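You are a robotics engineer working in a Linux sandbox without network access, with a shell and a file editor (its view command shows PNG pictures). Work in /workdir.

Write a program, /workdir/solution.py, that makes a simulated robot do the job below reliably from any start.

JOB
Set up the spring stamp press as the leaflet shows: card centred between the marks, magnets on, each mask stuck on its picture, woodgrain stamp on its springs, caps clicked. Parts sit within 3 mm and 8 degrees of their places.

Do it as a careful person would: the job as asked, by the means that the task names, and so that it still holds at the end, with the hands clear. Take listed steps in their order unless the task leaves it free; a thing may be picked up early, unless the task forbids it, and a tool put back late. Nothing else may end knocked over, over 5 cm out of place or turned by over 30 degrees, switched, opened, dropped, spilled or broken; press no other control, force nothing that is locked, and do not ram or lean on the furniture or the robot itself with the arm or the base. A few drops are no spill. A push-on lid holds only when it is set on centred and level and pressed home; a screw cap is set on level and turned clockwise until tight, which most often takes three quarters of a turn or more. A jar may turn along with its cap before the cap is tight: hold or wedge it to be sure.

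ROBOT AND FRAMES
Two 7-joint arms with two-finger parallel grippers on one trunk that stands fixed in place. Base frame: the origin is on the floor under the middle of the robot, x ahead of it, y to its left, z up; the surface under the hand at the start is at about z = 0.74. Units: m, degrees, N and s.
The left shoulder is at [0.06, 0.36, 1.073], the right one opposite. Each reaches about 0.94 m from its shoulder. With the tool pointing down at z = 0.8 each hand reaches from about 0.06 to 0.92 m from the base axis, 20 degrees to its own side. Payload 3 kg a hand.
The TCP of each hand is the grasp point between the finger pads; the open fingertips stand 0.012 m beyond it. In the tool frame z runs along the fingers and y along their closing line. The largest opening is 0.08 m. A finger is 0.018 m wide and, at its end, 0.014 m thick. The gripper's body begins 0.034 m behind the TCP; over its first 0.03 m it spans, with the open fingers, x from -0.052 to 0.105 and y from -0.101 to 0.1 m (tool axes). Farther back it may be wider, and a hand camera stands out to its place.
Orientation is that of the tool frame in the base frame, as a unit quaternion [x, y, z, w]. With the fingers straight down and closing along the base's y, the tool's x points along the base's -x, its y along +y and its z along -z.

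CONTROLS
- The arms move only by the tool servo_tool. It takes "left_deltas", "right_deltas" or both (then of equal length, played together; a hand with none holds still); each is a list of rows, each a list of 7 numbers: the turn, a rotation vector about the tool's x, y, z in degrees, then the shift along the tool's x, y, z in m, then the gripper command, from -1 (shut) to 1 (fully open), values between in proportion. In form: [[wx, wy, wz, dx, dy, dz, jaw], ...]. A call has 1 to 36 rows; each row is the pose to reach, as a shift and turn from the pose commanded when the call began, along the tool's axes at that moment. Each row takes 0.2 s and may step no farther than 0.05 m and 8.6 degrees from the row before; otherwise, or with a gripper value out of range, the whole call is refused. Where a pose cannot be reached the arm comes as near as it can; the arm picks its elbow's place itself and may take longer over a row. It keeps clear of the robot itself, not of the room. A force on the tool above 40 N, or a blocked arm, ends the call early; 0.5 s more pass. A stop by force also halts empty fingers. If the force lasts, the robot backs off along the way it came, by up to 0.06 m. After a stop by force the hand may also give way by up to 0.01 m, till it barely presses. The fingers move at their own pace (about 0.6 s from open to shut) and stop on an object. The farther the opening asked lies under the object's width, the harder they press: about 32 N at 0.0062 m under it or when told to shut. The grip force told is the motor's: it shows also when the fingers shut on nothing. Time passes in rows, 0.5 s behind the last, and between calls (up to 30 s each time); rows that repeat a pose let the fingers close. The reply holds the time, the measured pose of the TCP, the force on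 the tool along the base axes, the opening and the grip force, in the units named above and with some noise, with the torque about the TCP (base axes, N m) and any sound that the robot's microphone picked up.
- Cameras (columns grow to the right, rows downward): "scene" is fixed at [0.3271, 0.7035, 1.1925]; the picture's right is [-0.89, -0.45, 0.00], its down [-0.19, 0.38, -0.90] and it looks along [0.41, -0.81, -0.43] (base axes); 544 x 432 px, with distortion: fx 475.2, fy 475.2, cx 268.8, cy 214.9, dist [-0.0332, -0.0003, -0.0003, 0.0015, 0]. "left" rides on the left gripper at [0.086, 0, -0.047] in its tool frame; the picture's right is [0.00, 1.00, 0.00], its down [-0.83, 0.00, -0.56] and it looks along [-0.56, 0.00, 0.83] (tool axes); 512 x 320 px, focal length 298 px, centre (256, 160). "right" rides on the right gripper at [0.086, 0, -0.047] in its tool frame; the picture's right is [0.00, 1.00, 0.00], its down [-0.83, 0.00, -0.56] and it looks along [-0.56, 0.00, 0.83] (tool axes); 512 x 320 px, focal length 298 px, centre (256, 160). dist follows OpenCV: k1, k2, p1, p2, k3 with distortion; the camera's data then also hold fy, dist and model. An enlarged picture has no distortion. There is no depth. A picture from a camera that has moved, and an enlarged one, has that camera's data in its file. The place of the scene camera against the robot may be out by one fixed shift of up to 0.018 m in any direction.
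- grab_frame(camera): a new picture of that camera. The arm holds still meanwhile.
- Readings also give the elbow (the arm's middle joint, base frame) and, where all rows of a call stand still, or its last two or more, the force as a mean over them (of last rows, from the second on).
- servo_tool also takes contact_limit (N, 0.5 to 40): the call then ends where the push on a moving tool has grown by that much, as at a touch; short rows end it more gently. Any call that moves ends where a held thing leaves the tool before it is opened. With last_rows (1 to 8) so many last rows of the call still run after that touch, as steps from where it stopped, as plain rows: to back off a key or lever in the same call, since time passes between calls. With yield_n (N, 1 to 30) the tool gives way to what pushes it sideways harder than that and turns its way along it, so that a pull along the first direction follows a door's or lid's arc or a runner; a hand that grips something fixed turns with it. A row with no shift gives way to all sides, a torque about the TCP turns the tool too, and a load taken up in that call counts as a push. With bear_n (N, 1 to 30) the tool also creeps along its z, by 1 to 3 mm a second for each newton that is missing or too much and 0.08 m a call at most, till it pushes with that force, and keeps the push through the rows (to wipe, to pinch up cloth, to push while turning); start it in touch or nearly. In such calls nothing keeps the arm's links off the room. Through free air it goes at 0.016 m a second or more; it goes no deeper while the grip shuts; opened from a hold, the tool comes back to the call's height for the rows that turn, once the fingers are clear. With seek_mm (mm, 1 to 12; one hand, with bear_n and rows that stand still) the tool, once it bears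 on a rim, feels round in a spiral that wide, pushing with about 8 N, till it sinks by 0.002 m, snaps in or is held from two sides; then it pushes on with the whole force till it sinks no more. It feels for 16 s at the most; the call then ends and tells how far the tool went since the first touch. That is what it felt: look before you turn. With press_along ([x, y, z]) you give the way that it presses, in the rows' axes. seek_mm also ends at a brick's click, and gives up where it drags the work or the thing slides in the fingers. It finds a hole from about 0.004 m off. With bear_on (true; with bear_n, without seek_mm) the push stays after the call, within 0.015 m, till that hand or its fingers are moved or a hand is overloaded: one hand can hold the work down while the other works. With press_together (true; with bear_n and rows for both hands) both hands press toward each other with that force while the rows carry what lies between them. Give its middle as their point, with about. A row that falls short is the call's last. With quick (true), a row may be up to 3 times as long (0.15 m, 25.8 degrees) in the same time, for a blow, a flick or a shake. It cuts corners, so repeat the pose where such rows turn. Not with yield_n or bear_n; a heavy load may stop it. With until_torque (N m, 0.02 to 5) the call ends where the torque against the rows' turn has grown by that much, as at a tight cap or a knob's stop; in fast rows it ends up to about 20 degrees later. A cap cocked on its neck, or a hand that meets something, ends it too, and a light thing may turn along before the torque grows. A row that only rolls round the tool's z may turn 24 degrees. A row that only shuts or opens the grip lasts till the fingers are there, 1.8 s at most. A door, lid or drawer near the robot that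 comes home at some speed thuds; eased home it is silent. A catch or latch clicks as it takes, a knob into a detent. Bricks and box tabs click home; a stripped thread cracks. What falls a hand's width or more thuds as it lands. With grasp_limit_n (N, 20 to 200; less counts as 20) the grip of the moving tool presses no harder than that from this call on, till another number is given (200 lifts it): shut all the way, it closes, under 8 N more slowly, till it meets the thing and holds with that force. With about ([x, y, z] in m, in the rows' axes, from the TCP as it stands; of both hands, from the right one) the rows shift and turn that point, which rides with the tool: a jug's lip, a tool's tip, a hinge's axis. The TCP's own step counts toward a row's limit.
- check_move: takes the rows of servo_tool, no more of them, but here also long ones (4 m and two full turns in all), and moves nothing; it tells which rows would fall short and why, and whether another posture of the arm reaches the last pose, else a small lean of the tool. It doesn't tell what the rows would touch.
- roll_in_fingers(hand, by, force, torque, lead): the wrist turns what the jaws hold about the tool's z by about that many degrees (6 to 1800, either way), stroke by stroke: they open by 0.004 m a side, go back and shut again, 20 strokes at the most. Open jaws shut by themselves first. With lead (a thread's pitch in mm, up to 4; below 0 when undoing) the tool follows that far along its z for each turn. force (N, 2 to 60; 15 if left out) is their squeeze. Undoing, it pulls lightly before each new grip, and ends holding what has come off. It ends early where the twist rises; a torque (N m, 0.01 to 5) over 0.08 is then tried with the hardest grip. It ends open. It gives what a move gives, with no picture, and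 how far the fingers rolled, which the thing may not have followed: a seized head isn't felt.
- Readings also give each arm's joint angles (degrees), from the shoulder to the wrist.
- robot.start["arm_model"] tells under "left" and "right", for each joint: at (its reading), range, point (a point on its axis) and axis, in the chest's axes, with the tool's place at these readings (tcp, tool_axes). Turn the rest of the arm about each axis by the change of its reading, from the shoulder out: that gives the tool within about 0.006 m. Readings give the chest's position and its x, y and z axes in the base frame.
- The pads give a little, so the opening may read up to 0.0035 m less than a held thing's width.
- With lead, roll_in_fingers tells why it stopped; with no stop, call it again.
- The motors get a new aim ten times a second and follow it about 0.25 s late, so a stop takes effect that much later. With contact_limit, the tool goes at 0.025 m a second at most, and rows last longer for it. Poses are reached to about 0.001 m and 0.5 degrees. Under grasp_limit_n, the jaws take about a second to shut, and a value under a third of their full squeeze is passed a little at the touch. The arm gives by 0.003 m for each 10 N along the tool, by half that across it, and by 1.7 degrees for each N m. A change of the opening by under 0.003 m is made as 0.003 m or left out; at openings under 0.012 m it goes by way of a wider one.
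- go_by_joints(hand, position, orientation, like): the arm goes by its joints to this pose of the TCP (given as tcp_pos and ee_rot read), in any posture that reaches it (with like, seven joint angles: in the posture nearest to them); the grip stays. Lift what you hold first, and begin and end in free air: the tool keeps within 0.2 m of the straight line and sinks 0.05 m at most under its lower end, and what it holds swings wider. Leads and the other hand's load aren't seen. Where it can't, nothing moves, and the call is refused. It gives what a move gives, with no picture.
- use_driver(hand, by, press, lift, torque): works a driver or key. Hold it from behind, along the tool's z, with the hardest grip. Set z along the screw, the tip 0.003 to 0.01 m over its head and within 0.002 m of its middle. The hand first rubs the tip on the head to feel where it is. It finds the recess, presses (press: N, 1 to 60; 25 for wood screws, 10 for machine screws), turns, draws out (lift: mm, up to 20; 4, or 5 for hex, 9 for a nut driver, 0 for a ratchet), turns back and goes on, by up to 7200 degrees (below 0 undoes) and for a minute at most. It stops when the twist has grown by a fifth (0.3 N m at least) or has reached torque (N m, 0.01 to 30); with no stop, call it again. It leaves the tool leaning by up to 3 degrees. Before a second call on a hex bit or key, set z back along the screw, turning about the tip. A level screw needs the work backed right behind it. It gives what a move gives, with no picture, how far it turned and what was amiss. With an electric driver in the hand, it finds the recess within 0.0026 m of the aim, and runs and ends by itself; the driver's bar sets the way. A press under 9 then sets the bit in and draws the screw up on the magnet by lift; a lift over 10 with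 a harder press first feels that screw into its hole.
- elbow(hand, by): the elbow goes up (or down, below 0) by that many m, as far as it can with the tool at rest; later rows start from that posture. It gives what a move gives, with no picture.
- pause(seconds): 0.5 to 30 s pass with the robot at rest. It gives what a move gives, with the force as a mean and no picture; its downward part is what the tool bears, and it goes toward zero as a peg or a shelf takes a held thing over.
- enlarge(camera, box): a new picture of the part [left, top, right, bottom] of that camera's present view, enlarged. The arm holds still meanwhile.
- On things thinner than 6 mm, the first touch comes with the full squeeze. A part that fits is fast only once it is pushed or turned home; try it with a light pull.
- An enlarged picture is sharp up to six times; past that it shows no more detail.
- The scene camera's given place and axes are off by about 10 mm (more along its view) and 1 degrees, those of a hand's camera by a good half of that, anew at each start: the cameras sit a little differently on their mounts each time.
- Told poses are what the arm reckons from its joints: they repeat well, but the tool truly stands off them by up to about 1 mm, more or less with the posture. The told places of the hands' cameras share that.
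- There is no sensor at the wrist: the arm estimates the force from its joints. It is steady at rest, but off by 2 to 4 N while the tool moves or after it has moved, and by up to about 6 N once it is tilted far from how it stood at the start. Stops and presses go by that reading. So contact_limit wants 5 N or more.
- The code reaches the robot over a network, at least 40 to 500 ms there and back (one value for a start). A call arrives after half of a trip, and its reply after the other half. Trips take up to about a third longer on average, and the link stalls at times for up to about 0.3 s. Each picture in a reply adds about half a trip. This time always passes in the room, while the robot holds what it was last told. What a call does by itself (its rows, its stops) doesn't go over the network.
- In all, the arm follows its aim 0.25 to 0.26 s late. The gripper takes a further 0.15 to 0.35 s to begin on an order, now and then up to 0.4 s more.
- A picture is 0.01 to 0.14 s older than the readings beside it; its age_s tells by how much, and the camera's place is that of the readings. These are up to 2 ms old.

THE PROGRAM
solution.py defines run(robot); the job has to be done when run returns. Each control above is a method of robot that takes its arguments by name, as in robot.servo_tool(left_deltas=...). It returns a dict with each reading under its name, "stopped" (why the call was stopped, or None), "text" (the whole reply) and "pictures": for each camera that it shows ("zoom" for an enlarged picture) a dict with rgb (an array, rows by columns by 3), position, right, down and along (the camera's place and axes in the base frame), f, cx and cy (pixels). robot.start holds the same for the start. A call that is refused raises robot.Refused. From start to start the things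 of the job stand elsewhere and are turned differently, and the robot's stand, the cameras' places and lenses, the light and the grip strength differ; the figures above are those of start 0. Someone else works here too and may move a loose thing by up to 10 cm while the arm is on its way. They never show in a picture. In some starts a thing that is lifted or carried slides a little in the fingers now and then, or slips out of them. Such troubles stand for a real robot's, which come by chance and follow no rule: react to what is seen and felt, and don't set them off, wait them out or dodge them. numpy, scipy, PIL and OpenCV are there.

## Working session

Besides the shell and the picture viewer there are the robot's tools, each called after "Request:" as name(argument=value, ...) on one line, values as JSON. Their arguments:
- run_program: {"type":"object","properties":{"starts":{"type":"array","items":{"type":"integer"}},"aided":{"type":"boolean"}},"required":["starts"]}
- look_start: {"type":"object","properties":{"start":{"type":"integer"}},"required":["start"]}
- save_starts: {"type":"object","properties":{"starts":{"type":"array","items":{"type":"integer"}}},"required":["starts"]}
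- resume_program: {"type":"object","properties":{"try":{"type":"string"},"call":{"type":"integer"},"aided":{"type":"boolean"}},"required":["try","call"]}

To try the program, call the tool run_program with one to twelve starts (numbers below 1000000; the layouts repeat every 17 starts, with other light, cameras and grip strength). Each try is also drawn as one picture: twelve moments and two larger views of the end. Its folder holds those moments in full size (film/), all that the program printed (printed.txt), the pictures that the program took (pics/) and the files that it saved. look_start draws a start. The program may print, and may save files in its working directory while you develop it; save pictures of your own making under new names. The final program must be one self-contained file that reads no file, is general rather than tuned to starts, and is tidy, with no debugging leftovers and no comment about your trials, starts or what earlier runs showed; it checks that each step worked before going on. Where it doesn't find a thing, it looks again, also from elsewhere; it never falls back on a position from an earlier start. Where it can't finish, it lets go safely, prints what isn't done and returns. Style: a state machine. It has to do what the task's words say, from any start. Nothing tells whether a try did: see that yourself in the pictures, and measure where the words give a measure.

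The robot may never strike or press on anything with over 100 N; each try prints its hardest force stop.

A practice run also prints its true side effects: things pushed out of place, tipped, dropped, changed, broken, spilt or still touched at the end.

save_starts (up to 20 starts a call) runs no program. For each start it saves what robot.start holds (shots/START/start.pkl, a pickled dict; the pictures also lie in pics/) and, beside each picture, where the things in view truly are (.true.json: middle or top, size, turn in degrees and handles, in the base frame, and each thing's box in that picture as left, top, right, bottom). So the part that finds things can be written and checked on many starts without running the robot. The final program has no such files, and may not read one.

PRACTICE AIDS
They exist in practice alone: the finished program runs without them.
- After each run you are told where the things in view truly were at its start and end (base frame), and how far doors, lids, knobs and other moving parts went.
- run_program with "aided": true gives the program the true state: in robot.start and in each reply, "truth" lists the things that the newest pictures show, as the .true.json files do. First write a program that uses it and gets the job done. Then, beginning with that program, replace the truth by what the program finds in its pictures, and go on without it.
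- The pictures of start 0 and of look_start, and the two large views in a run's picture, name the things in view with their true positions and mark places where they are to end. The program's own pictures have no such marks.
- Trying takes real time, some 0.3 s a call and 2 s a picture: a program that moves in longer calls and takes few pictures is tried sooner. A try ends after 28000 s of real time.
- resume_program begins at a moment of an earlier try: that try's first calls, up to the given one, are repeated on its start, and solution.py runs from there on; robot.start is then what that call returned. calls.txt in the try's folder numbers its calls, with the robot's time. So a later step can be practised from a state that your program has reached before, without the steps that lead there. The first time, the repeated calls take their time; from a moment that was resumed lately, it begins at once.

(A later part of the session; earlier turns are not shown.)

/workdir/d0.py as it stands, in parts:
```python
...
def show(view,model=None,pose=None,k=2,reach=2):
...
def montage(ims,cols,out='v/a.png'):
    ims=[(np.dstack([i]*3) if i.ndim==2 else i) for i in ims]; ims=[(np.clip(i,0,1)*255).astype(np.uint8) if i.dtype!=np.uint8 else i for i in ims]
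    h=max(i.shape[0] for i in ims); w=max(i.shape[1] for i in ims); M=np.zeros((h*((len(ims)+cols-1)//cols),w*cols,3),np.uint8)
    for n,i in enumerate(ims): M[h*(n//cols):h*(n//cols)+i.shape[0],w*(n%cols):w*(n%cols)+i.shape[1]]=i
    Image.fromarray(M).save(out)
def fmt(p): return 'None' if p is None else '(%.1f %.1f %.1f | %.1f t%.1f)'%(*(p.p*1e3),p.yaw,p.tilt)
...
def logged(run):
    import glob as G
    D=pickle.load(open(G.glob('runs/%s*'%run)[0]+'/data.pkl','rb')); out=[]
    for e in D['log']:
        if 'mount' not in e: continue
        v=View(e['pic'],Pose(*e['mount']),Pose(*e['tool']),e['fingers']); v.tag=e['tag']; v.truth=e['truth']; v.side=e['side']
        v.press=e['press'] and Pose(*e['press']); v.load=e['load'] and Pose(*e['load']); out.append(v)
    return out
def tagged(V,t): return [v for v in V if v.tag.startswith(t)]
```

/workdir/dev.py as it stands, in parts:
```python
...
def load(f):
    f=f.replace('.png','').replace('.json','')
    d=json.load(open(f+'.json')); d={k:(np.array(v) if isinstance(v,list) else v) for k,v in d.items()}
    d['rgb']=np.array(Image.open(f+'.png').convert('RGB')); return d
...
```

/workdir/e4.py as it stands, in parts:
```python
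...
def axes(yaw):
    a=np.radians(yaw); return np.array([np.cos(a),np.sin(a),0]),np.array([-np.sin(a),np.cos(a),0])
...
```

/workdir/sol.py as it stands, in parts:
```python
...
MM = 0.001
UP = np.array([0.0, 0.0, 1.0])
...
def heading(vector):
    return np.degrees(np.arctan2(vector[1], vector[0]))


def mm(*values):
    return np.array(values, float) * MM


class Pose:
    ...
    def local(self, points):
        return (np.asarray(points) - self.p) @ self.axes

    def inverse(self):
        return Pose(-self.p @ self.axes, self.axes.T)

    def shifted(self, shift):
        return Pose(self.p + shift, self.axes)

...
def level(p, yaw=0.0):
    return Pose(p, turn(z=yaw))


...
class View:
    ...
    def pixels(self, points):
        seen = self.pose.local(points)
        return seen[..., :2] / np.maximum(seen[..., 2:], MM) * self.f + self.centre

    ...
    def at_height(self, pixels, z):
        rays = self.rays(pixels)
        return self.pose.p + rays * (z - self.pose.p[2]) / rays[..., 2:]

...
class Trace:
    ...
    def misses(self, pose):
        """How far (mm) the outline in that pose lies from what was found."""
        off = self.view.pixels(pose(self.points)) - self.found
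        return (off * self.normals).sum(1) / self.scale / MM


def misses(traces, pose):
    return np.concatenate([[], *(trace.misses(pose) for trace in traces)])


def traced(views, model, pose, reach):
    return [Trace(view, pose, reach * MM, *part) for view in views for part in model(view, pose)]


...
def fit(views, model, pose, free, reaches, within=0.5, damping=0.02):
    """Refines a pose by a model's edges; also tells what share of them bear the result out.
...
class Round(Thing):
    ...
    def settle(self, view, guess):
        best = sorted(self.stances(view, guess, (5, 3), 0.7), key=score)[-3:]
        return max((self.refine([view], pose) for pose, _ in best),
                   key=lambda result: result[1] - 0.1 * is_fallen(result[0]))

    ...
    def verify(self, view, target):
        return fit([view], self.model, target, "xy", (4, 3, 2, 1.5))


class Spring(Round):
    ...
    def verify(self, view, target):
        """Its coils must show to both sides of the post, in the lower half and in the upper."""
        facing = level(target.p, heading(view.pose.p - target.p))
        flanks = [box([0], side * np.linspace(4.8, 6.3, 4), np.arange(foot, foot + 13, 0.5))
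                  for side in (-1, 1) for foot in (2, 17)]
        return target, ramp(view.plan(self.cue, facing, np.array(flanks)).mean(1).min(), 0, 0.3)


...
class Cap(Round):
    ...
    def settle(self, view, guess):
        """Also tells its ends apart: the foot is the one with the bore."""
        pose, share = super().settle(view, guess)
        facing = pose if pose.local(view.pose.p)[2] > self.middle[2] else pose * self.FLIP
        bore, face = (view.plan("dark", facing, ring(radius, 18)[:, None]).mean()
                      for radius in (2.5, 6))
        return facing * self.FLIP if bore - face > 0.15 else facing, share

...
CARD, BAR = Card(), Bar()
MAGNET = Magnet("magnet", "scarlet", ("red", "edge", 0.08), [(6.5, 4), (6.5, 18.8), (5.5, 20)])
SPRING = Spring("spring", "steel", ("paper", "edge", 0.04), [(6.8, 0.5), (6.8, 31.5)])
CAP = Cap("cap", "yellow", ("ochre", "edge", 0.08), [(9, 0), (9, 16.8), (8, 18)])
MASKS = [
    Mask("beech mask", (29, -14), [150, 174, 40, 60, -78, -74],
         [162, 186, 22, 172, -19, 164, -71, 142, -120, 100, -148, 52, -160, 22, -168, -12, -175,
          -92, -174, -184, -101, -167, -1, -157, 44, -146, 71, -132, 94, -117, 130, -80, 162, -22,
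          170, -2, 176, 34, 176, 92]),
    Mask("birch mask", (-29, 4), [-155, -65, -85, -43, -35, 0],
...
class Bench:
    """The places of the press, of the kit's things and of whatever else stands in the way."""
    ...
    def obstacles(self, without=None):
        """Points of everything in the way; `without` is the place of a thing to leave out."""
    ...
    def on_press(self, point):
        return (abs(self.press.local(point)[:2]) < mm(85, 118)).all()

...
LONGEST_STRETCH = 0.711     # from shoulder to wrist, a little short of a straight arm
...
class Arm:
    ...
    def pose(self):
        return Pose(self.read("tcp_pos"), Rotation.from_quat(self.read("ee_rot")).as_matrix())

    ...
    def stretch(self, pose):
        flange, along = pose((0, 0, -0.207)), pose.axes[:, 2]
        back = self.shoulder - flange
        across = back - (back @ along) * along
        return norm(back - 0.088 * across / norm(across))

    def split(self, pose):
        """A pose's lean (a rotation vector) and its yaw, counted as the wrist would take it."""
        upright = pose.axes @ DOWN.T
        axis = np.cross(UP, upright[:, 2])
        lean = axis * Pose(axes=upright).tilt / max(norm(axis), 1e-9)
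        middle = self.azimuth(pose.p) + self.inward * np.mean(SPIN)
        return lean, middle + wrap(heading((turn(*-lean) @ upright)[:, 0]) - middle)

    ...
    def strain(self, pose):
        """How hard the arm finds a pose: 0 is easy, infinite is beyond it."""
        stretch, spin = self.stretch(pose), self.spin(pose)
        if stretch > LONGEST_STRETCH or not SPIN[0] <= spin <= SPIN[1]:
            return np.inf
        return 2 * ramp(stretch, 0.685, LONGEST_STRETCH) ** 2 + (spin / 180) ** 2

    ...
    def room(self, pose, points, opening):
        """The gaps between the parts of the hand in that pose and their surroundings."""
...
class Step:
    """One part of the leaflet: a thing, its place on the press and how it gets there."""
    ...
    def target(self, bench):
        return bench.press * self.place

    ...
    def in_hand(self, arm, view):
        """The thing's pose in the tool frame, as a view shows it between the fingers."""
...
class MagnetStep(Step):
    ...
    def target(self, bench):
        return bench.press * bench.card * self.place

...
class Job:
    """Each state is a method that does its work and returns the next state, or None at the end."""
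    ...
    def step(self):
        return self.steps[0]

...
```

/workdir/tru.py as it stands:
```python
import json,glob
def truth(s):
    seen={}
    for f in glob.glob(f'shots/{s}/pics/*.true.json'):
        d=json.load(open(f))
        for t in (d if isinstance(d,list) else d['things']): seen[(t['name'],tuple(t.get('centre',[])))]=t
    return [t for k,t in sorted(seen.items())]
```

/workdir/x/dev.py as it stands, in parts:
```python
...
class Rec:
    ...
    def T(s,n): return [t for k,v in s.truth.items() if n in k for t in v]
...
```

View /workdir/v/a.png

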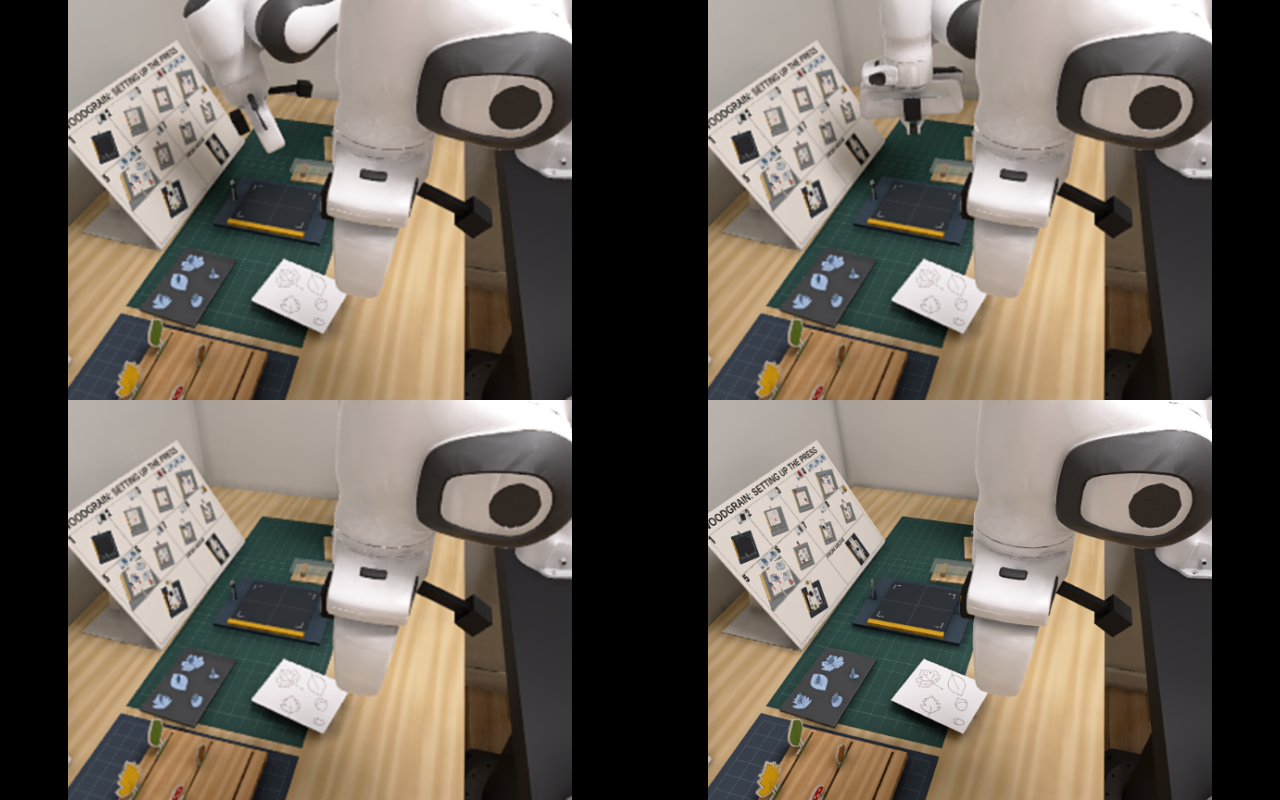

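```bash
cd /workdir && cat > t34.py <<'E'
from d0 import *
ims=[]
for s in (4,6,7,10,11,13,14):
    for v in tagged(logged('042_start%d'%s),'carry'):
        if 'mask' not in v.tag: continue
        b=Bench(); b.card=level(mm(0,0,1)); T=lambda n:[level(t['centre'],t['yaw']) for t in v.truth if n in t['name']]
        e=T('stamp press')[0].inverse()*T('card panel')[0]; b.card=level((*e.p[:2],MM),e.yaw)
        p,sh=fit([v],b.press_model,v.press,"xyZ",(4,2,1.5),.7,damping=1); tr=traced([v],b.press_model,p,1.5)
        print(s,v.tag[6:11],'%.2f'%sh,[(int((abs(t.misses(p))<.7).sum()),t.sought) for t in tr],fmt(v.press.inverse()*p))
        if sh<.5 and len(ims)<6: ims.append(show(v,b.press_model,p,k=1))
montage(ims,3)
E
python3 t34.py; grep -h -E "conf .* 0\.[0-4]" runs/042*/log.txt | cut -c1-100
```

```text
4 beech 0.00 [(0, 0), (0, 0), (0, 0)] (0.0 0.0 0.0 | 0.0 t0.0)
4 beech 0.00 [(0, 0), (0, 0), (0, 0)] (0.0 0.0 0.0 | -0.0 t0.0)
4 beech 0.72 [(8, 10), (15, 34), (35, 36)] (0.2 -0.3 0.0 | 0.2 t0.0)
4 birch 0.00 [(0, 0), (0, 0), (0, 0)] (0.0 0.0 0.0 | -0.0 t0.0)
4 birch 0.00 [(0, 0), (0, 0), (0, 0)] (0.0 0.0 0.0 | 0.0 t0.0)
4 birch 0.71 [(8, 8), (30, 56), (36, 41)] (0.5 -0.1 0.0 | 0.1 t0.0)
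4 maple 0.68 [(4, 4), (8, 21), (26, 31)] (0.7 -0.1 0.0 | 0.2 t0.0)
4 small 1.00 [(6, 6), (48, 48), (23, 23)] (0.3 0.2 0.0 | 0.1 t0.0)
6 beech 0.71 [(10, 10), (14, 39), (37, 37)] (0.0 1.0 0.0 | 0.2 t0.0)
6 birch 0.74 [(10, 12), (42, 53), (28, 43)] (-0.6 1.3 0.0 | 0.4 t0.0)
6 maple 0.63 [(8, 8), (13, 31), (22, 29)] (-0.1 -0.1 0.0 | -0.1 t0.0)
6 small 0.67 [(6, 6), (24, 42), (23, 30)] (0.2 -0.1 0.0 | 0.1 t0.0)
7 beech 0.73 [(8, 10), (2, 15), (31, 31)] (0.7 0.0 0.0 | -0.0 t0.0)
7 birch 0.94 [(6, 8), (53, 53), (38, 42)] (0.7 0.0 0.0 | 0.0 t0.0)
7 maple 0.62 [(4, 6), (7, 20), (23, 29)] (-0.0 0.2 0.0 | -0.1 t0.0)
10 beech 0.59 [(10, 10), (12, 33), (26, 38)] (1.1 0.0 0.0 | -0.3 t0.0)
10 birch 0.83 [(8, 8), (64, 64), (18, 36)] (-0.4 -0.0 0.0 | 0.1 t0.0)
10 maple 0.50 [(6, 6), (3, 25), (22, 31)] (-0.1 -0.1 0.0 | -0.0 t0.0)
10 maple 0.44 [(6, 6), (3, 25), (18, 31)] (0.0 -0.4 0.0 | -0.0 t0.0)
11 beech 0.00 [(0, 0), (0, 0), (0, 0)] (0.0 0.0 0.0 | -0.0 t0.0)
11 beech 0.00 [(0, 0), (0, 0), (0, 0)] (0.0 0.0 0.0 | -0.0 t0.0)
11 beech 0.86 [(2, 2), (0, 0), (29, 34)] (-0.2 -0.6 0.0 | 0.1 t0.0)
11 birch 0.95 [(7, 8), (52, 52), (39, 43)] (-0.4 -0.6 0.0 | 0.1 t0.0)
11 maple 0.63 [(4, 6), (6, 16), (21, 27)] (0.1 -0.4 0.0 | 0.2 t0.0)
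13 beech 0.64 [(10, 10), (18, 41), (29, 38)] (0.7 -1.4 0.0 | -0.3 t0.0)
13 beech 0.70 [(4, 4), (0, 0), (19, 29)] (-1.0 -0.2 0.0 | 0.4 t0.0)
13 birch 0.81 [(6, 8), (62, 62), (23, 42)] (-0.7 1.1 0.0 | 0.3 t0.0)
14 beech 0.76 [(10, 10), (3, 16), (31, 32)] (0.3 0.3 0.0 | 0.0 t0.0)
14 birch 0.89 [(8, 8), (49, 49), (31, 42)] (-0.5 0.8 0.0 | 0.2 t0.0)
14 maple 0.60 [(5, 6), (3, 21), (26, 30)] (-0.1 0.1 0.0 | 0.1 t0.0)
 125 #68   held conf (-0.5 -1.4 0.0 | -0.1 t0.0) 0.89
 204 #116   held (-0.1 0.2 -0.6 | 0.2 t0.3) err(0.3 -0.1 -1.7 y0.0 t0/0) op 0.0122 conf (1.5 -0.2 0.
 231 #135   held (-0.2 -0.2 -0.1 | 0.4 t0.2) err(-0.4 0.2 -1.6 y0.0 t0/0) op 0.0123 conf (0.2 -0.6 0
 269 #160     conf (1.2 -0.4 0.0 | -0.3 t0.0) 0.59
 269 #160   held (0.0 -0.1 0.6 | 1.3 t0.2) err(0.4 1.2 -0.9 y1.6 t0/0) op 0.0116 conf (1.2 -0.4 0.0 
 308 #184   held (-0.2 -0.2 -0.6 | 0.1 t0.2) err(0.1 0.4 -2.2 y0.2 t0/2) op 0.0008 conf (-0.4 0.2 0.
 343 #206     conf (0.0 -1.2 0.0 | -1.0 t0.0) 0.48
 343 #206   held (-0.6 0.0 0.5 | -0.2 t0.8) err(-0.0 2.0 -0.5 y0.0 t1/0) op 0.0116 conf (0.0 -1.2 0.
 371 #225     conf (-0.2 -0.4 0.0 | -0.1 t0.0) 0.39
 126 #66   held conf (-0.4 -0.9 0.0 | 0.0 t0.0) 1.00
 189 #101     conf (0.4 -0.4 0.0 | 0.1 t0.0) 0.59
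 189 #101   held (-0.1 -0.3 -0.5 | 0.1 t0.0) err(0.4 0.7 -2.2 y0.0 t0/0) op 0.012 conf (0.4 -0.4 0.0
 227 #125   held (0.1 0.1 0.4 | -0.1 t0.3) err(-0.9 -0.1 -1.5 y0.0 t0/1) op 0.012 conf (0.2 0.0 0.0 
 264 #150     conf (0.0 0.0 0.0 | -0.0 t0.0) 0.00
 274 #156     conf (0.0 0.0 0.0 | -0.0 t0.0) 0.00
 274 #156   held (0.9 -0.3 -1.0 | -1.0 t0.8) err(0.9 0.2 -1.7 y-0.7 t1/0) op 0.0114 conf (0.0 0.0 0.
 307 #179   held (0.3 -0.0 -0.9 | -0.6 t0.5) err(0.6 -0.5 -1.3 y-0.2 t1/0) op 0.0006 conf (-0.4 -0.0
 343 #201   held (0.3 -0.8 -0.4 | -0.1 t0.3) err(0.4 -1.1 -1.2 y0.4 t0/1) op 0.0008 conf (-0.5 -0.3 
 378 #223     conf (-0.3 -0.3 0.0 | 0.1 t0.0) 0.57
 378 #223   held (-0.1 0.4 -1.1 | -0.1 t1.6) err(1.2 0.5 -1.0 y-0.2 t1/0) op 0.0114 conf (-0.3 -0.3 
 179 #79   held conf (0.4 1.4 0.0 | 0.0 t0.0) 1.00
 326 #153   held (-0.1 -0.4 -0.1 | -0.2 t0.1) err(-0.3 0.7 -1.7 y0.0 t0/0) op 0.0122 conf (0.7 0.3 0
 381 #183   held (-0.2 -0.3 0.0 | 0.1 t0.2) err(-0.4 0.5 -2.2 y0.0 t0/0) op 0.0124 conf (0.4 0.2 0.0
 429 #208   held (-1.0 0.7 -5.5 | 0.6 t0.1) err(1.3 2.0 -3.2 y0.6 t0/1) op 0.0113 conf (0.6 -1.0 0.0
 470 #231   held (-0.2 0.1 0.2 | 0.5 t0.5) err(-0.6 2.0 -1.9 y0.7 t0/0) op 0.0004 conf (-0.9 0.2 0.0
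 515 #253   held (-0.2 -0.4 -0.6 | -0.0 t0.2) err(-1.0 1.7 -1.9 y0.3 t0/1) op 0.0004 conf (-0.7 1.2 
 122 #66   held conf (-0.2 0.1 0.0 | 0.0 t0.0) 1.00
 182 #99     conf (0.5 -0.3 0.0 | 0.0 t0.0) 0.59
 182 #99   held (-0.2 -0.4 0.7 | 0.1 t0.2) err(-0.3 -0.8 -1.0 y0.0 t0/0) op 0.0122 conf (0.5 -0.3 0.
 213 #120   held (0.0 0.1 -0.1 | 0.0 t0.3) err(0.3 0.0 -1.9 y0.0 t0/0) op 0.0122 conf (0.0 0.2 0.0 |
 254 #147   held (0.1 -0.3 0.5 | 0.2 t0.4) err(1.5 -0.1 0.4 y-0.0 t1/0) op 0.0115 conf (0.4 0.1 0.0 
 290 #169   held (-0.1 0.2 -0.7 | -0.0 t0.2) err(0.2 0.8 0.1 y0.1 t0/0) op 0.0006 conf (-0.5 0.8 0.0
 325 #192     conf (-0.2 0.1 0.0 | -0.0 t0.0) 0.60
 325 #192   held (-0.5 -0.2 -0.2 | 0.1 t0.7) err(-0.6 0.7 0.4 y0.1 t1/0) op 0.0115 conf (-0.2 0.1 0.
 128 #68   held conf (0.6 -0.4 0.0 | 0.0 t0.0) 1.00
 199 #110     conf (0.1 0.2 0.0 | -0.1 t0.0) 0.60
 199 #110   held (-0.2 -0.5 -0.3 | -0.2 t0.2) err(-0.4 0.3 -1.7 y0.0 t0/0) op 0.0123 conf (0.1 0.2 0
 237 #134     conf (0.9 -1.0 0.0 | 0.4 t0.0) 0.50
 237 #134   held (-0.7 -0.2 0.0 | 0.0 t0.0) err(-0.7 -0.3 -1.3 y0.0 t0/0) op 0.0123 conf (0.9 -1.0 0
 279 #161     conf (0.0 0.0 0.0 | 0.0 t0.0) 0.00
 288 #167     conf (0.0 0.0 0.0 | -0.0 t0.0) 0.00
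 288 #167   held (0.4 -0.1 -1.6 | 0.1 t0.3) err(-0.2 0.3 -0.0 y0.5 t1/0) op 0.0115 conf (0.0 0.0 0.0
 322 #190   held (-0.1 -0.1 0.9 | 3.7 t1.3) err(0.9 0.4 -0.0 y4.2 t1/0) op 0.0115 conf (-0.2 0.3 0.0
 367 #216     conf (0.0 0.0 0.0 | -0.0 t0.0) 0.00
 378 #222     conf (0.0 0.0 0.0 | 0.0 t0.0) 0.00
 378 #222   held (-0.9 -0.2 -1.9 | -0.6 t0.3) err(-1.3 -1.1 -2.3 y-1.0 t0/0) op 0.001 conf (0.0 0.0 
 422 #252   held (-0.0 0.1 -0.0 | -1.0 t0.2) err(0.2 -0.2 -0.4 y-0.8 t0/0) op 0.0115 conf (0.4 0.4 0
 460 #277   held (-0.3 -0.7 -0.4 | 0.8 t0.2) err(0.6 0.0 -0.5 y1.1 t0/0) op 0.0115 conf (0.0 0.0 0.0
 499 #301   held (0.9 -0.5 0.2 | -0.0 t0.7) err(-0.8 -0.9 0.1 y0.4 t1/0) op 0.0115 conf (0.4 0.3 0.0
 132 #67   held conf (-0.8 0.4 0.0 | 0.1 t0.0) 1.00
 197 #102     conf (0.9 -0.0 0.0 | 0.0 t0.0) 0.58
 197 #102   held (-0.9 0.4 -0.0 | 0.2 t0.2) err(-0.6 -1.3 -1.5 y0.0 t0/0) op 0.012 conf (0.9 -0.0 0.
 230 #123   held (-0.1 0.3 -0.6 | 0.2 t0.3) err(-0.8 0.2 -1.7 y0.0 t0/0) op 0.012 conf (0.4 -0.2 0.0
 271 #147   held (-0.0 -0.2 0.2 | 0.6 t0.7) err(-0.2 -0.1 0.7 y0.6 t1/0) op 0.0115 conf (-0.0 0.2 0.
 312 #170   held (0.4 -0.1 0.7 | -0.2 t4.8) err(0.5 -2.0 -1.1 y-0.1 t5/0) op 0.0008 conf (-0.7 0.8 0
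 349 #193     conf (0.1 -0.1 0.0 | -0.0 t0.0) 0.54
 349 #193   held (-0.5 -0.6 -0.2 | 0.3 t0.5) err(-0.1 0.3 -1.4 y0.2 t0/0) op 0.0115 conf (0.1 -0.1 0
 390 #215   held (0.2 0.1 -0.5 | 0.1 t0.2) err(-0.1 0.1 -0.6 y1.9 t0/0) op 0.0113 conf (-0.1 -0.5 0.
 146 #68   held conf (-0.1 0.1 0.0 | 0.1 t0.0) 1.00
 250 #121   held (-0.1 -0.1 -0.2 | -0.2 t0.1) err(-0.7 0.3 -0.7 y0.0 t0/0) op 0.0115 conf (-0.2 -0.2
 292 #145   held (0.0 0.2 -0.2 | -0.2 t0.2) err(0.2 1.0 -0.7 y0.0 t0/0) op 0.0115 conf (0.3 0.4 0.0 
 344 #174   held (0.2 -0.2 0.8 | 0.7 t0.3) err(1.2 0.4 0.0 y0.9 t0/0) op 0.0115 conf (0.2 0.1 0.0 | 
 392 #202   held (-0.1 -0.1 -0.1 | 0.0 t0.3) err(-0.3 0.3 0.1 y0.5 t0/1) op 0.0007 conf (0.5 0.1 0.0
 434 #224   held (-0.6 -0.6 0.4 | 1.0 t0.9) err(0.1 0.9 0.4 y1.1 t1/0) op 0.0115 conf (-0.0 0.3 0.0 
```

View /workdir/v/a.png

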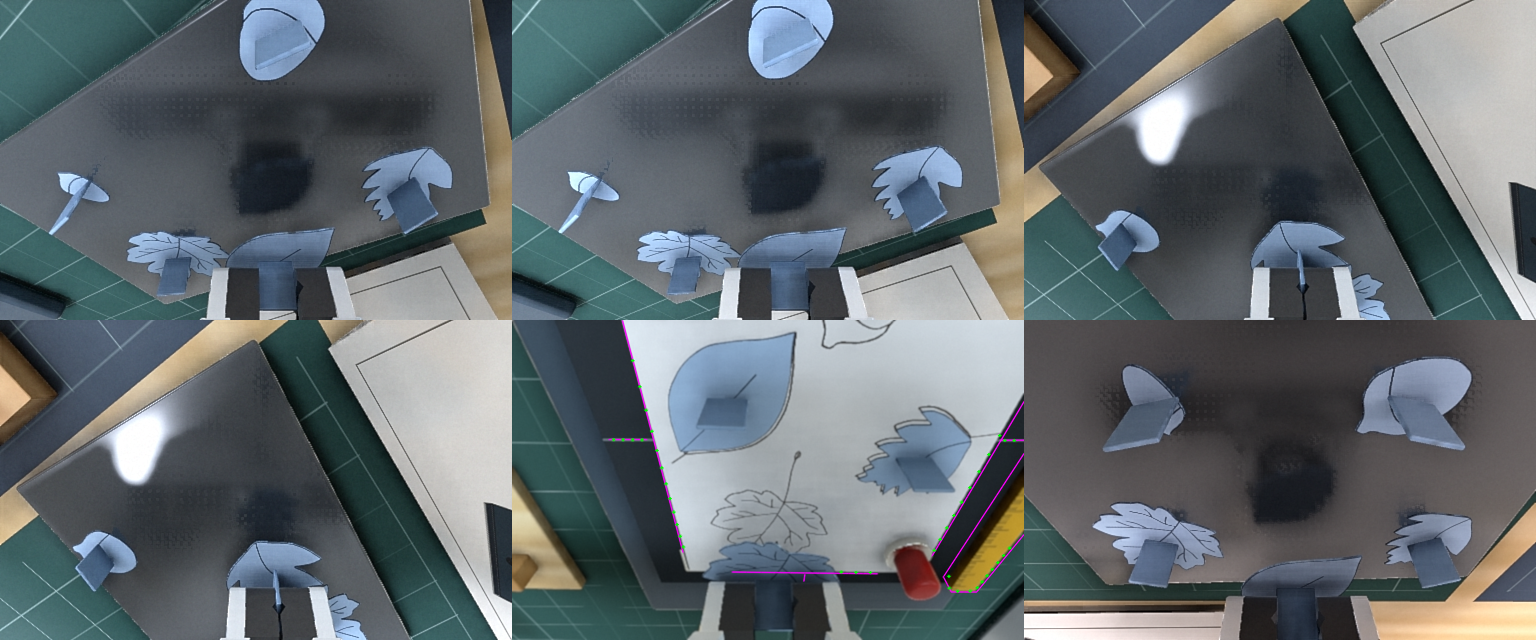

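```bash
cd /workdir && cat >> d0.py <<'E'
class _U(pickle.Unpickler):
    def persistent_load(s,i):
        return None if i[0]=='robot' else getattr(sol,i[1]) if i[0]=='class' else {t.name:t for t in (CARD,BAR,MAGNET,SPRING,CAP,*MASKS)}[i[1]]
def states(run,name=''):
    for f in sorted(glob.glob('runs/%s/st/*%s'%(run,name)),key=lambda f:int(f.split('/')[-1].split('_')[0])):
        J=Job.__new__(Job); J.__dict__.update(_U(open(f,'rb')).load()[0]); J.file=f.split('/')[-1]; yield J
E
cat > t35.py <<'E'
from d0 import *
import sys
def why(a,tool,pts,op):
    if a.strain(tool)==np.inf: return 'reach' if a.stretch(tool)>LONGEST_STRETCH else 'spin'
    g=np.min([a.room(tool.shifted(UP*l*MM),pts,op) for l in (0,20,45)],0); k=g.argmin()
    return '%s%.0f'%((['b1','b2','box','wrist','brk','cam']+['f']*6+['tab','wall'])[k],g[k]*1e3)
for run,name in (('042_start4','beech'),('042_start4','birch'),('042_start11','beech'),('042_start11','small')):
    J=next(J for J in states(run,'pick') if J.step.name.startswith(name)); a,s,b=J.arm,J.step,J.bench; pts=b.obstacles(without=s.found.p)
    print(run,name,fmt(s.found),fmt(s.target(b)))
    for g in s.grips:
        t=round(np.degrees(np.arcsin(-(np.hypot(*g.pose.axes[:2,2])*np.sign(g.pose.axes[2,0])))))
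        if t in(-20,0,15): print('  w%.0f yaw%.0f t%d: %s|%s'%(g.width*1e3,heading(-g.pose.axes[:,0]),t,why(a,s.found*g.pose,pts,g.wide),why(a,s.target(b)*g.pose,pts,g.loose)),end='')
    print()
E
python3 t35.py
```

```text
042_start4 beech (726.6 155.7 744.2 | -85.9 t0.0) (599.8 -104.6 757.5 | -85.5 t0.0)
  w12 yaw90 t-20: box4|f0  w12 yaw90 t0: f15|f0  w12 yaw90 t15: b211|f0  w12 yaw-90 t-20: b111|f0  w12 yaw-90 t0: cam0|f0  w12 yaw-90 t15: brk0|f0  w2 yaw-0 t-20: b10|f11  w2 yaw-0 t0: b10|b15  w2 yaw-0 t15: b10|b10  w2 yaw180 t-20: spin|spin  w2 yaw180 t0: spin|spin  w2 yaw180 t15: spin|spin
042_start4 birch (739.0 202.1 743.7 | -70.7 t0.0) (613.6 -45.2 757.5 | -85.5 t0.0)
  w12 yaw90 t-20: b10|f5  w12 yaw90 t0: b20|f5  w12 yaw90 t15: b10|cam2  w12 yaw-90 t-20: b10|f5  w12 yaw-90 t0: b20|f5  w12 yaw-90 t15: b20|f5  w2 yaw-0 t-20: b10|b10  w2 yaw-0 t0: b10|b13  w2 yaw-0 t15: cam0|b115  w2 yaw180 t-20: spin|spin  w2 yaw180 t0: spin|spin  w2 yaw180 t15: spin|spin
042_start11 beech (822.1 138.6 743.8 | -76.7 t0.0) (672.6 -83.7 757.0 | -88.8 t0.0)
  w12 yaw90 t-20: reach|reach  w12 yaw90 t0: reach|f0  w12 yaw90 t15: f13|f0  w12 yaw-90 t-20: f12|f0  w12 yaw-90 t0: reach|f0  w12 yaw-90 t15: reach|reach  w2 yaw-0 t-20: reach|reach  w2 yaw-0 t0: reach|f1  w2 yaw-0 t15: cam13|b10  w2 yaw180 t-20: spin|spin  w2 yaw180 t0: reach|spin  w2 yaw180 t15: reach|spin
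042_start11 small (771.4 100.9 738.9 | -77.1 t0.0) (632.3 -17.7 757.0 | -88.8 t0.0)
  w12 yaw90 t-20: reach|f1  w12 yaw90 t0: f24|f1  w12 yaw90 t15: tab12|f1  w12 yaw-90 t-20: b115|f1  w12 yaw-90 t0: f24|f1  w12 yaw-90 t15: reach|f1  w2 yaw-0 t-20: reach|b10  w2 yaw-0 t0: tab25|f1  w2 yaw-0 t15: tab12|f1  w2 yaw180 t-20: spin|spin  w2 yaw180 t0: spin|spin  w2 yaw180 t15: spin|spin
```

```bash
cd /workdir && cat > t36.py <<'E'
from d0 import *
for run,name in (('042_start4','beech'),('042_start11','beech'),('042_start11','small'),('042_start14','small'),('042_start6','small')):
    J=next(J for J in states(run,'pick') if J.step.name.startswith(name)); a,s,b=J.arm,J.step,J.bench
    print(run,name,'clutter on press',(abs(b.press.local(b.clutter)[:,:2])<.1).all(1).sum(),'bumps',len(b.bumps))
    print('  ',[(t.name[:5],(b.press.local(p.p)*1e3).round().astype(int).tolist()) for t,P in b.seen.items() for p in P if b.on_press(p.p)], {t.name[:5]:len(P) for t,P in b.seen.items()})
E
python3 t36.py; for s in 6 10 13; do grep -E "mask|check|pick|feel" runs/042_start$s/log.txt | sed -n '/beech/,$p' | grep -E "check|pick" | cut -c1-110 | sed 's/ t0\.0//g; s/card.*//'; done
```

```text
042_start4 beech clutter on press 0 bumps 0
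   [('card', [-3, 0, 6])] {'magne': 0, 'sprin': 1, 'cap': 2, 'stamp': 1, 'card': 1, 'beech': 4, 'birch': 4, 'maple': 3, 'small': 7, 'large': 6}
042_start11 beech clutter on press 0 bumps 0
   [] {'magne': 0, 'sprin': 3, 'cap': 2, 'stamp': 1, 'card': 1, 'beech': 4, 'birch': 3, 'maple': 1, 'small': 4, 'large': 3}
042_start11 small clutter on press 0 bumps 0
   [('card', [-9, -2, 11])] {'magne': 0, 'sprin': 3, 'cap': 2, 'stamp': 1, 'card': 1, 'beech': 1, 'birch': 1, 'maple': 0, 'small': 2, 'large': 1}
042_start14 small clutter on press 0 bumps 0
   [('card', [-23, 3, -4])] {'magne': 0, 'sprin': 2, 'cap': 2, 'stamp': 1, 'card': 2, 'beech': 1, 'birch': 1, 'maple': 0, 'small': 3, 'large': 1}
042_start6 small clutter on press 0 bumps 0
   [('sprin', [60, -107, -2]), ('card', [1, 0, 1])] {'magne': 0, 'sprin': 3, 'cap': 2, 'stamp': 0, 'card': 2, 'beech': 0, 'birch': 1, 'maple': 0, 'small': 3, 'large': 1}
 267 #145   pick (709.2 139.9 747.5 | -87.2) err(-0.8 -0.1 -30.5 y-0.2 t0/0) op 0.0116 hand yaw 3 tilt 0 
 291 #159   check (0.1 0.4 0.0 | -0.4) err(-0.6 -0.2 0.4 y-0.3 t0/0) 
 308 #168   pick (721.6 186.6 746.7 | -72.2) err(0.6 -1.4 -31.3 y9.8 t0/0) op 0.0008 hand yaw -82 tilt 20
 332 #182   check (-1.1 0.1 0.0 | -1.1) err(-0.9 -2.6 0.4 y-1.0 t0/0) 
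 346 #191   pick (700.6 94.4 747.2 | -120.6) err(-0.4 0.4 -30.8 y-0.6 t0/0) op 0.0116 hand yaw -31 tilt 5
 369 #204   check (0.4 -0.2 0.0 | -0.2) err(-0.9 0.4 0.4 y-0.2 t0/0) 
 385 #213   pick (651.8 104.8 747.3 | 128.5) err(-0.2 -0.2 -30.7 y1.5 t0/0) op 0.0115 hand yaw -142 tilt 
 266 #158   pick (822.6 255.9 746.6 | -79.0) err(0.6 0.9 -30.4 y0.0 t0/0) op 0.0116 hand yaw 11 tilt 5 
 288 #172   check (0.6 -0.8 0.0 | -2.1) err(-0.0 1.3 0.7 y-0.5 t0/0) 
 304 #182   pick (845.5 319.4 747.0 | -144.8) err(-0.5 1.4 -32.0 y20.2 t0/2) op 0.0008 hand yaw -165 tilt
 327 #195   check (-0.7 1.2 0.0 | 0.1) err(0.1 1.0 0.7 y-0.3 t0/0) 
 339 #204   pick (825.1 208.4 746.7 | -109.2) err(0.1 1.4 -31.3 y-0.2 t0/0) op 0.0116 hand yaw -19 tilt 5
 361 #217   check (0.1 -2.2 0.0 | -0.7) err(-0.5 2.3 0.7 y-0.2 t0/0) 
 370 #223   pick (704.4 23.8 756.0 | -90.1) err(0.4 -0.2 -32.0 y-0.1 t0/0) op 0.0116 hand yaw 0 tilt 5 
 425 #206   pick (847.1 238.7 744.4 | -70.5) err(-0.9 1.7 -32.6 y0.5 t0/1) op 0.0113 hand yaw 19 tilt 10 
 452 #220   check None None 
 469 #229   pick (704.8 -12.0 754.7 | -83.2) err(-0.2 1.0 -32.3 y0.8 t0/0) op 0.0004 hand yaw -83 tilt -1
 493 #242   check (-0.3 0.7 0.0 | 0.1) err(-0.8 2.2 -0.2 y0.4 t0/0) 
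 511 #251   pick (845.0 287.0 745.1 | -54.0) err(-2.0 2.0 -32.9 y-20.0 t0/1) op 0.0004 hand yaw -34 tilt 
 538 #264   check (-1.3 0.3 0.0 | -0.5) err(-1.2 2.0 -0.2 y-0.3 t0/0) 
 555 #274   pick (857.1 192.4 744.1 | -100.3) err(-1.9 1.4 -32.9 y0.7 t0/0) op 0.0113 hand yaw -10 tilt 1
```

```bash
cd /workdir && cat > t37.py <<'E'
from d0 import *
ims=[]
for run,name in (('042_start6','birch'),('042_start10','maple'),('042_start13','beech')):
    V=logged(run); J=next(J for J in states(run,'check_card') if J.step.name.startswith(name)); m=J.step.thing
    v=tagged(V,'carry:'+name)[0]
    class A: pose=v.tool; load=(m,v.load)
    h=Step.in_hand(None,A,v); ims.append(show(v,m.held_model,v.tool*h,k=2)[320:,256:768]); print(fmt(v.load.inverse()*h))
    v=tagged(V,'check:'+name)[0]; J2=[K for K in states(run) if int(K.file.split('_')[0])>int(J.file.split('_')[0])][0]
    tg=J.step.target(J2.bench); p,sh=m.verify(v,tg); ims.append(show(v,m.model,p,k=1)); print(fmt(tg.inverse()*p),sh,fit([v],m.model,tg,"xyZ",(3,2,1))[1],fmt(J2.bench.card))
    p,sh=m.settle(v,tg); print('  settle',fmt(tg.inverse()*p),sh,fmt(tg.inverse()*level(v.at_height(v.pixels(p.p),tg.p[2]),p.yaw)))
montage(ims[::2]+ims[1::2],3)
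E
python3 t37.py
```

```text
(1.4 0.0 0.6 | -0.1 t4.7)
(-1.1 0.1 0.0 | -1.1 t0.0) 0.51 0.51 (1.2 0.2 1.0 | 0.5 t0.0)
  settle (-2.3 1.9 -6.0 | 0.5 t0.0) 0.83 (-3.7 0.4 0.0 | 0.5 t0.0)
(-0.2 -0.4 0.1 | -0.4 t0.9)
(0.1 -2.2 0.0 | -0.7 t0.0) 0.8235294117647058 0.8235294117647058 (-0.8 0.9 1.0 | -0.4 t0.0)
  settle (1.4 -0.2 -4.6 | -0.5 t0.0) 0.8487394957983193 (0.2 -2.4 0.0 | -0.5 t0.0)
(-0.5 1.2 -5.3 | 0.5 t0.1)
(0.0 -1.0 0.0 | -0.7 t0.0) 0.43956043956043955 0.43956043956043955 (-0.9 0.7 1.0 | 0.0 t0.0)
  settle (2.8 -1.6 -5.3 | -0.8 t0.0) 0.9010989010989011 (1.0 -3.9 0.0 | -0.8 t0.0)
```

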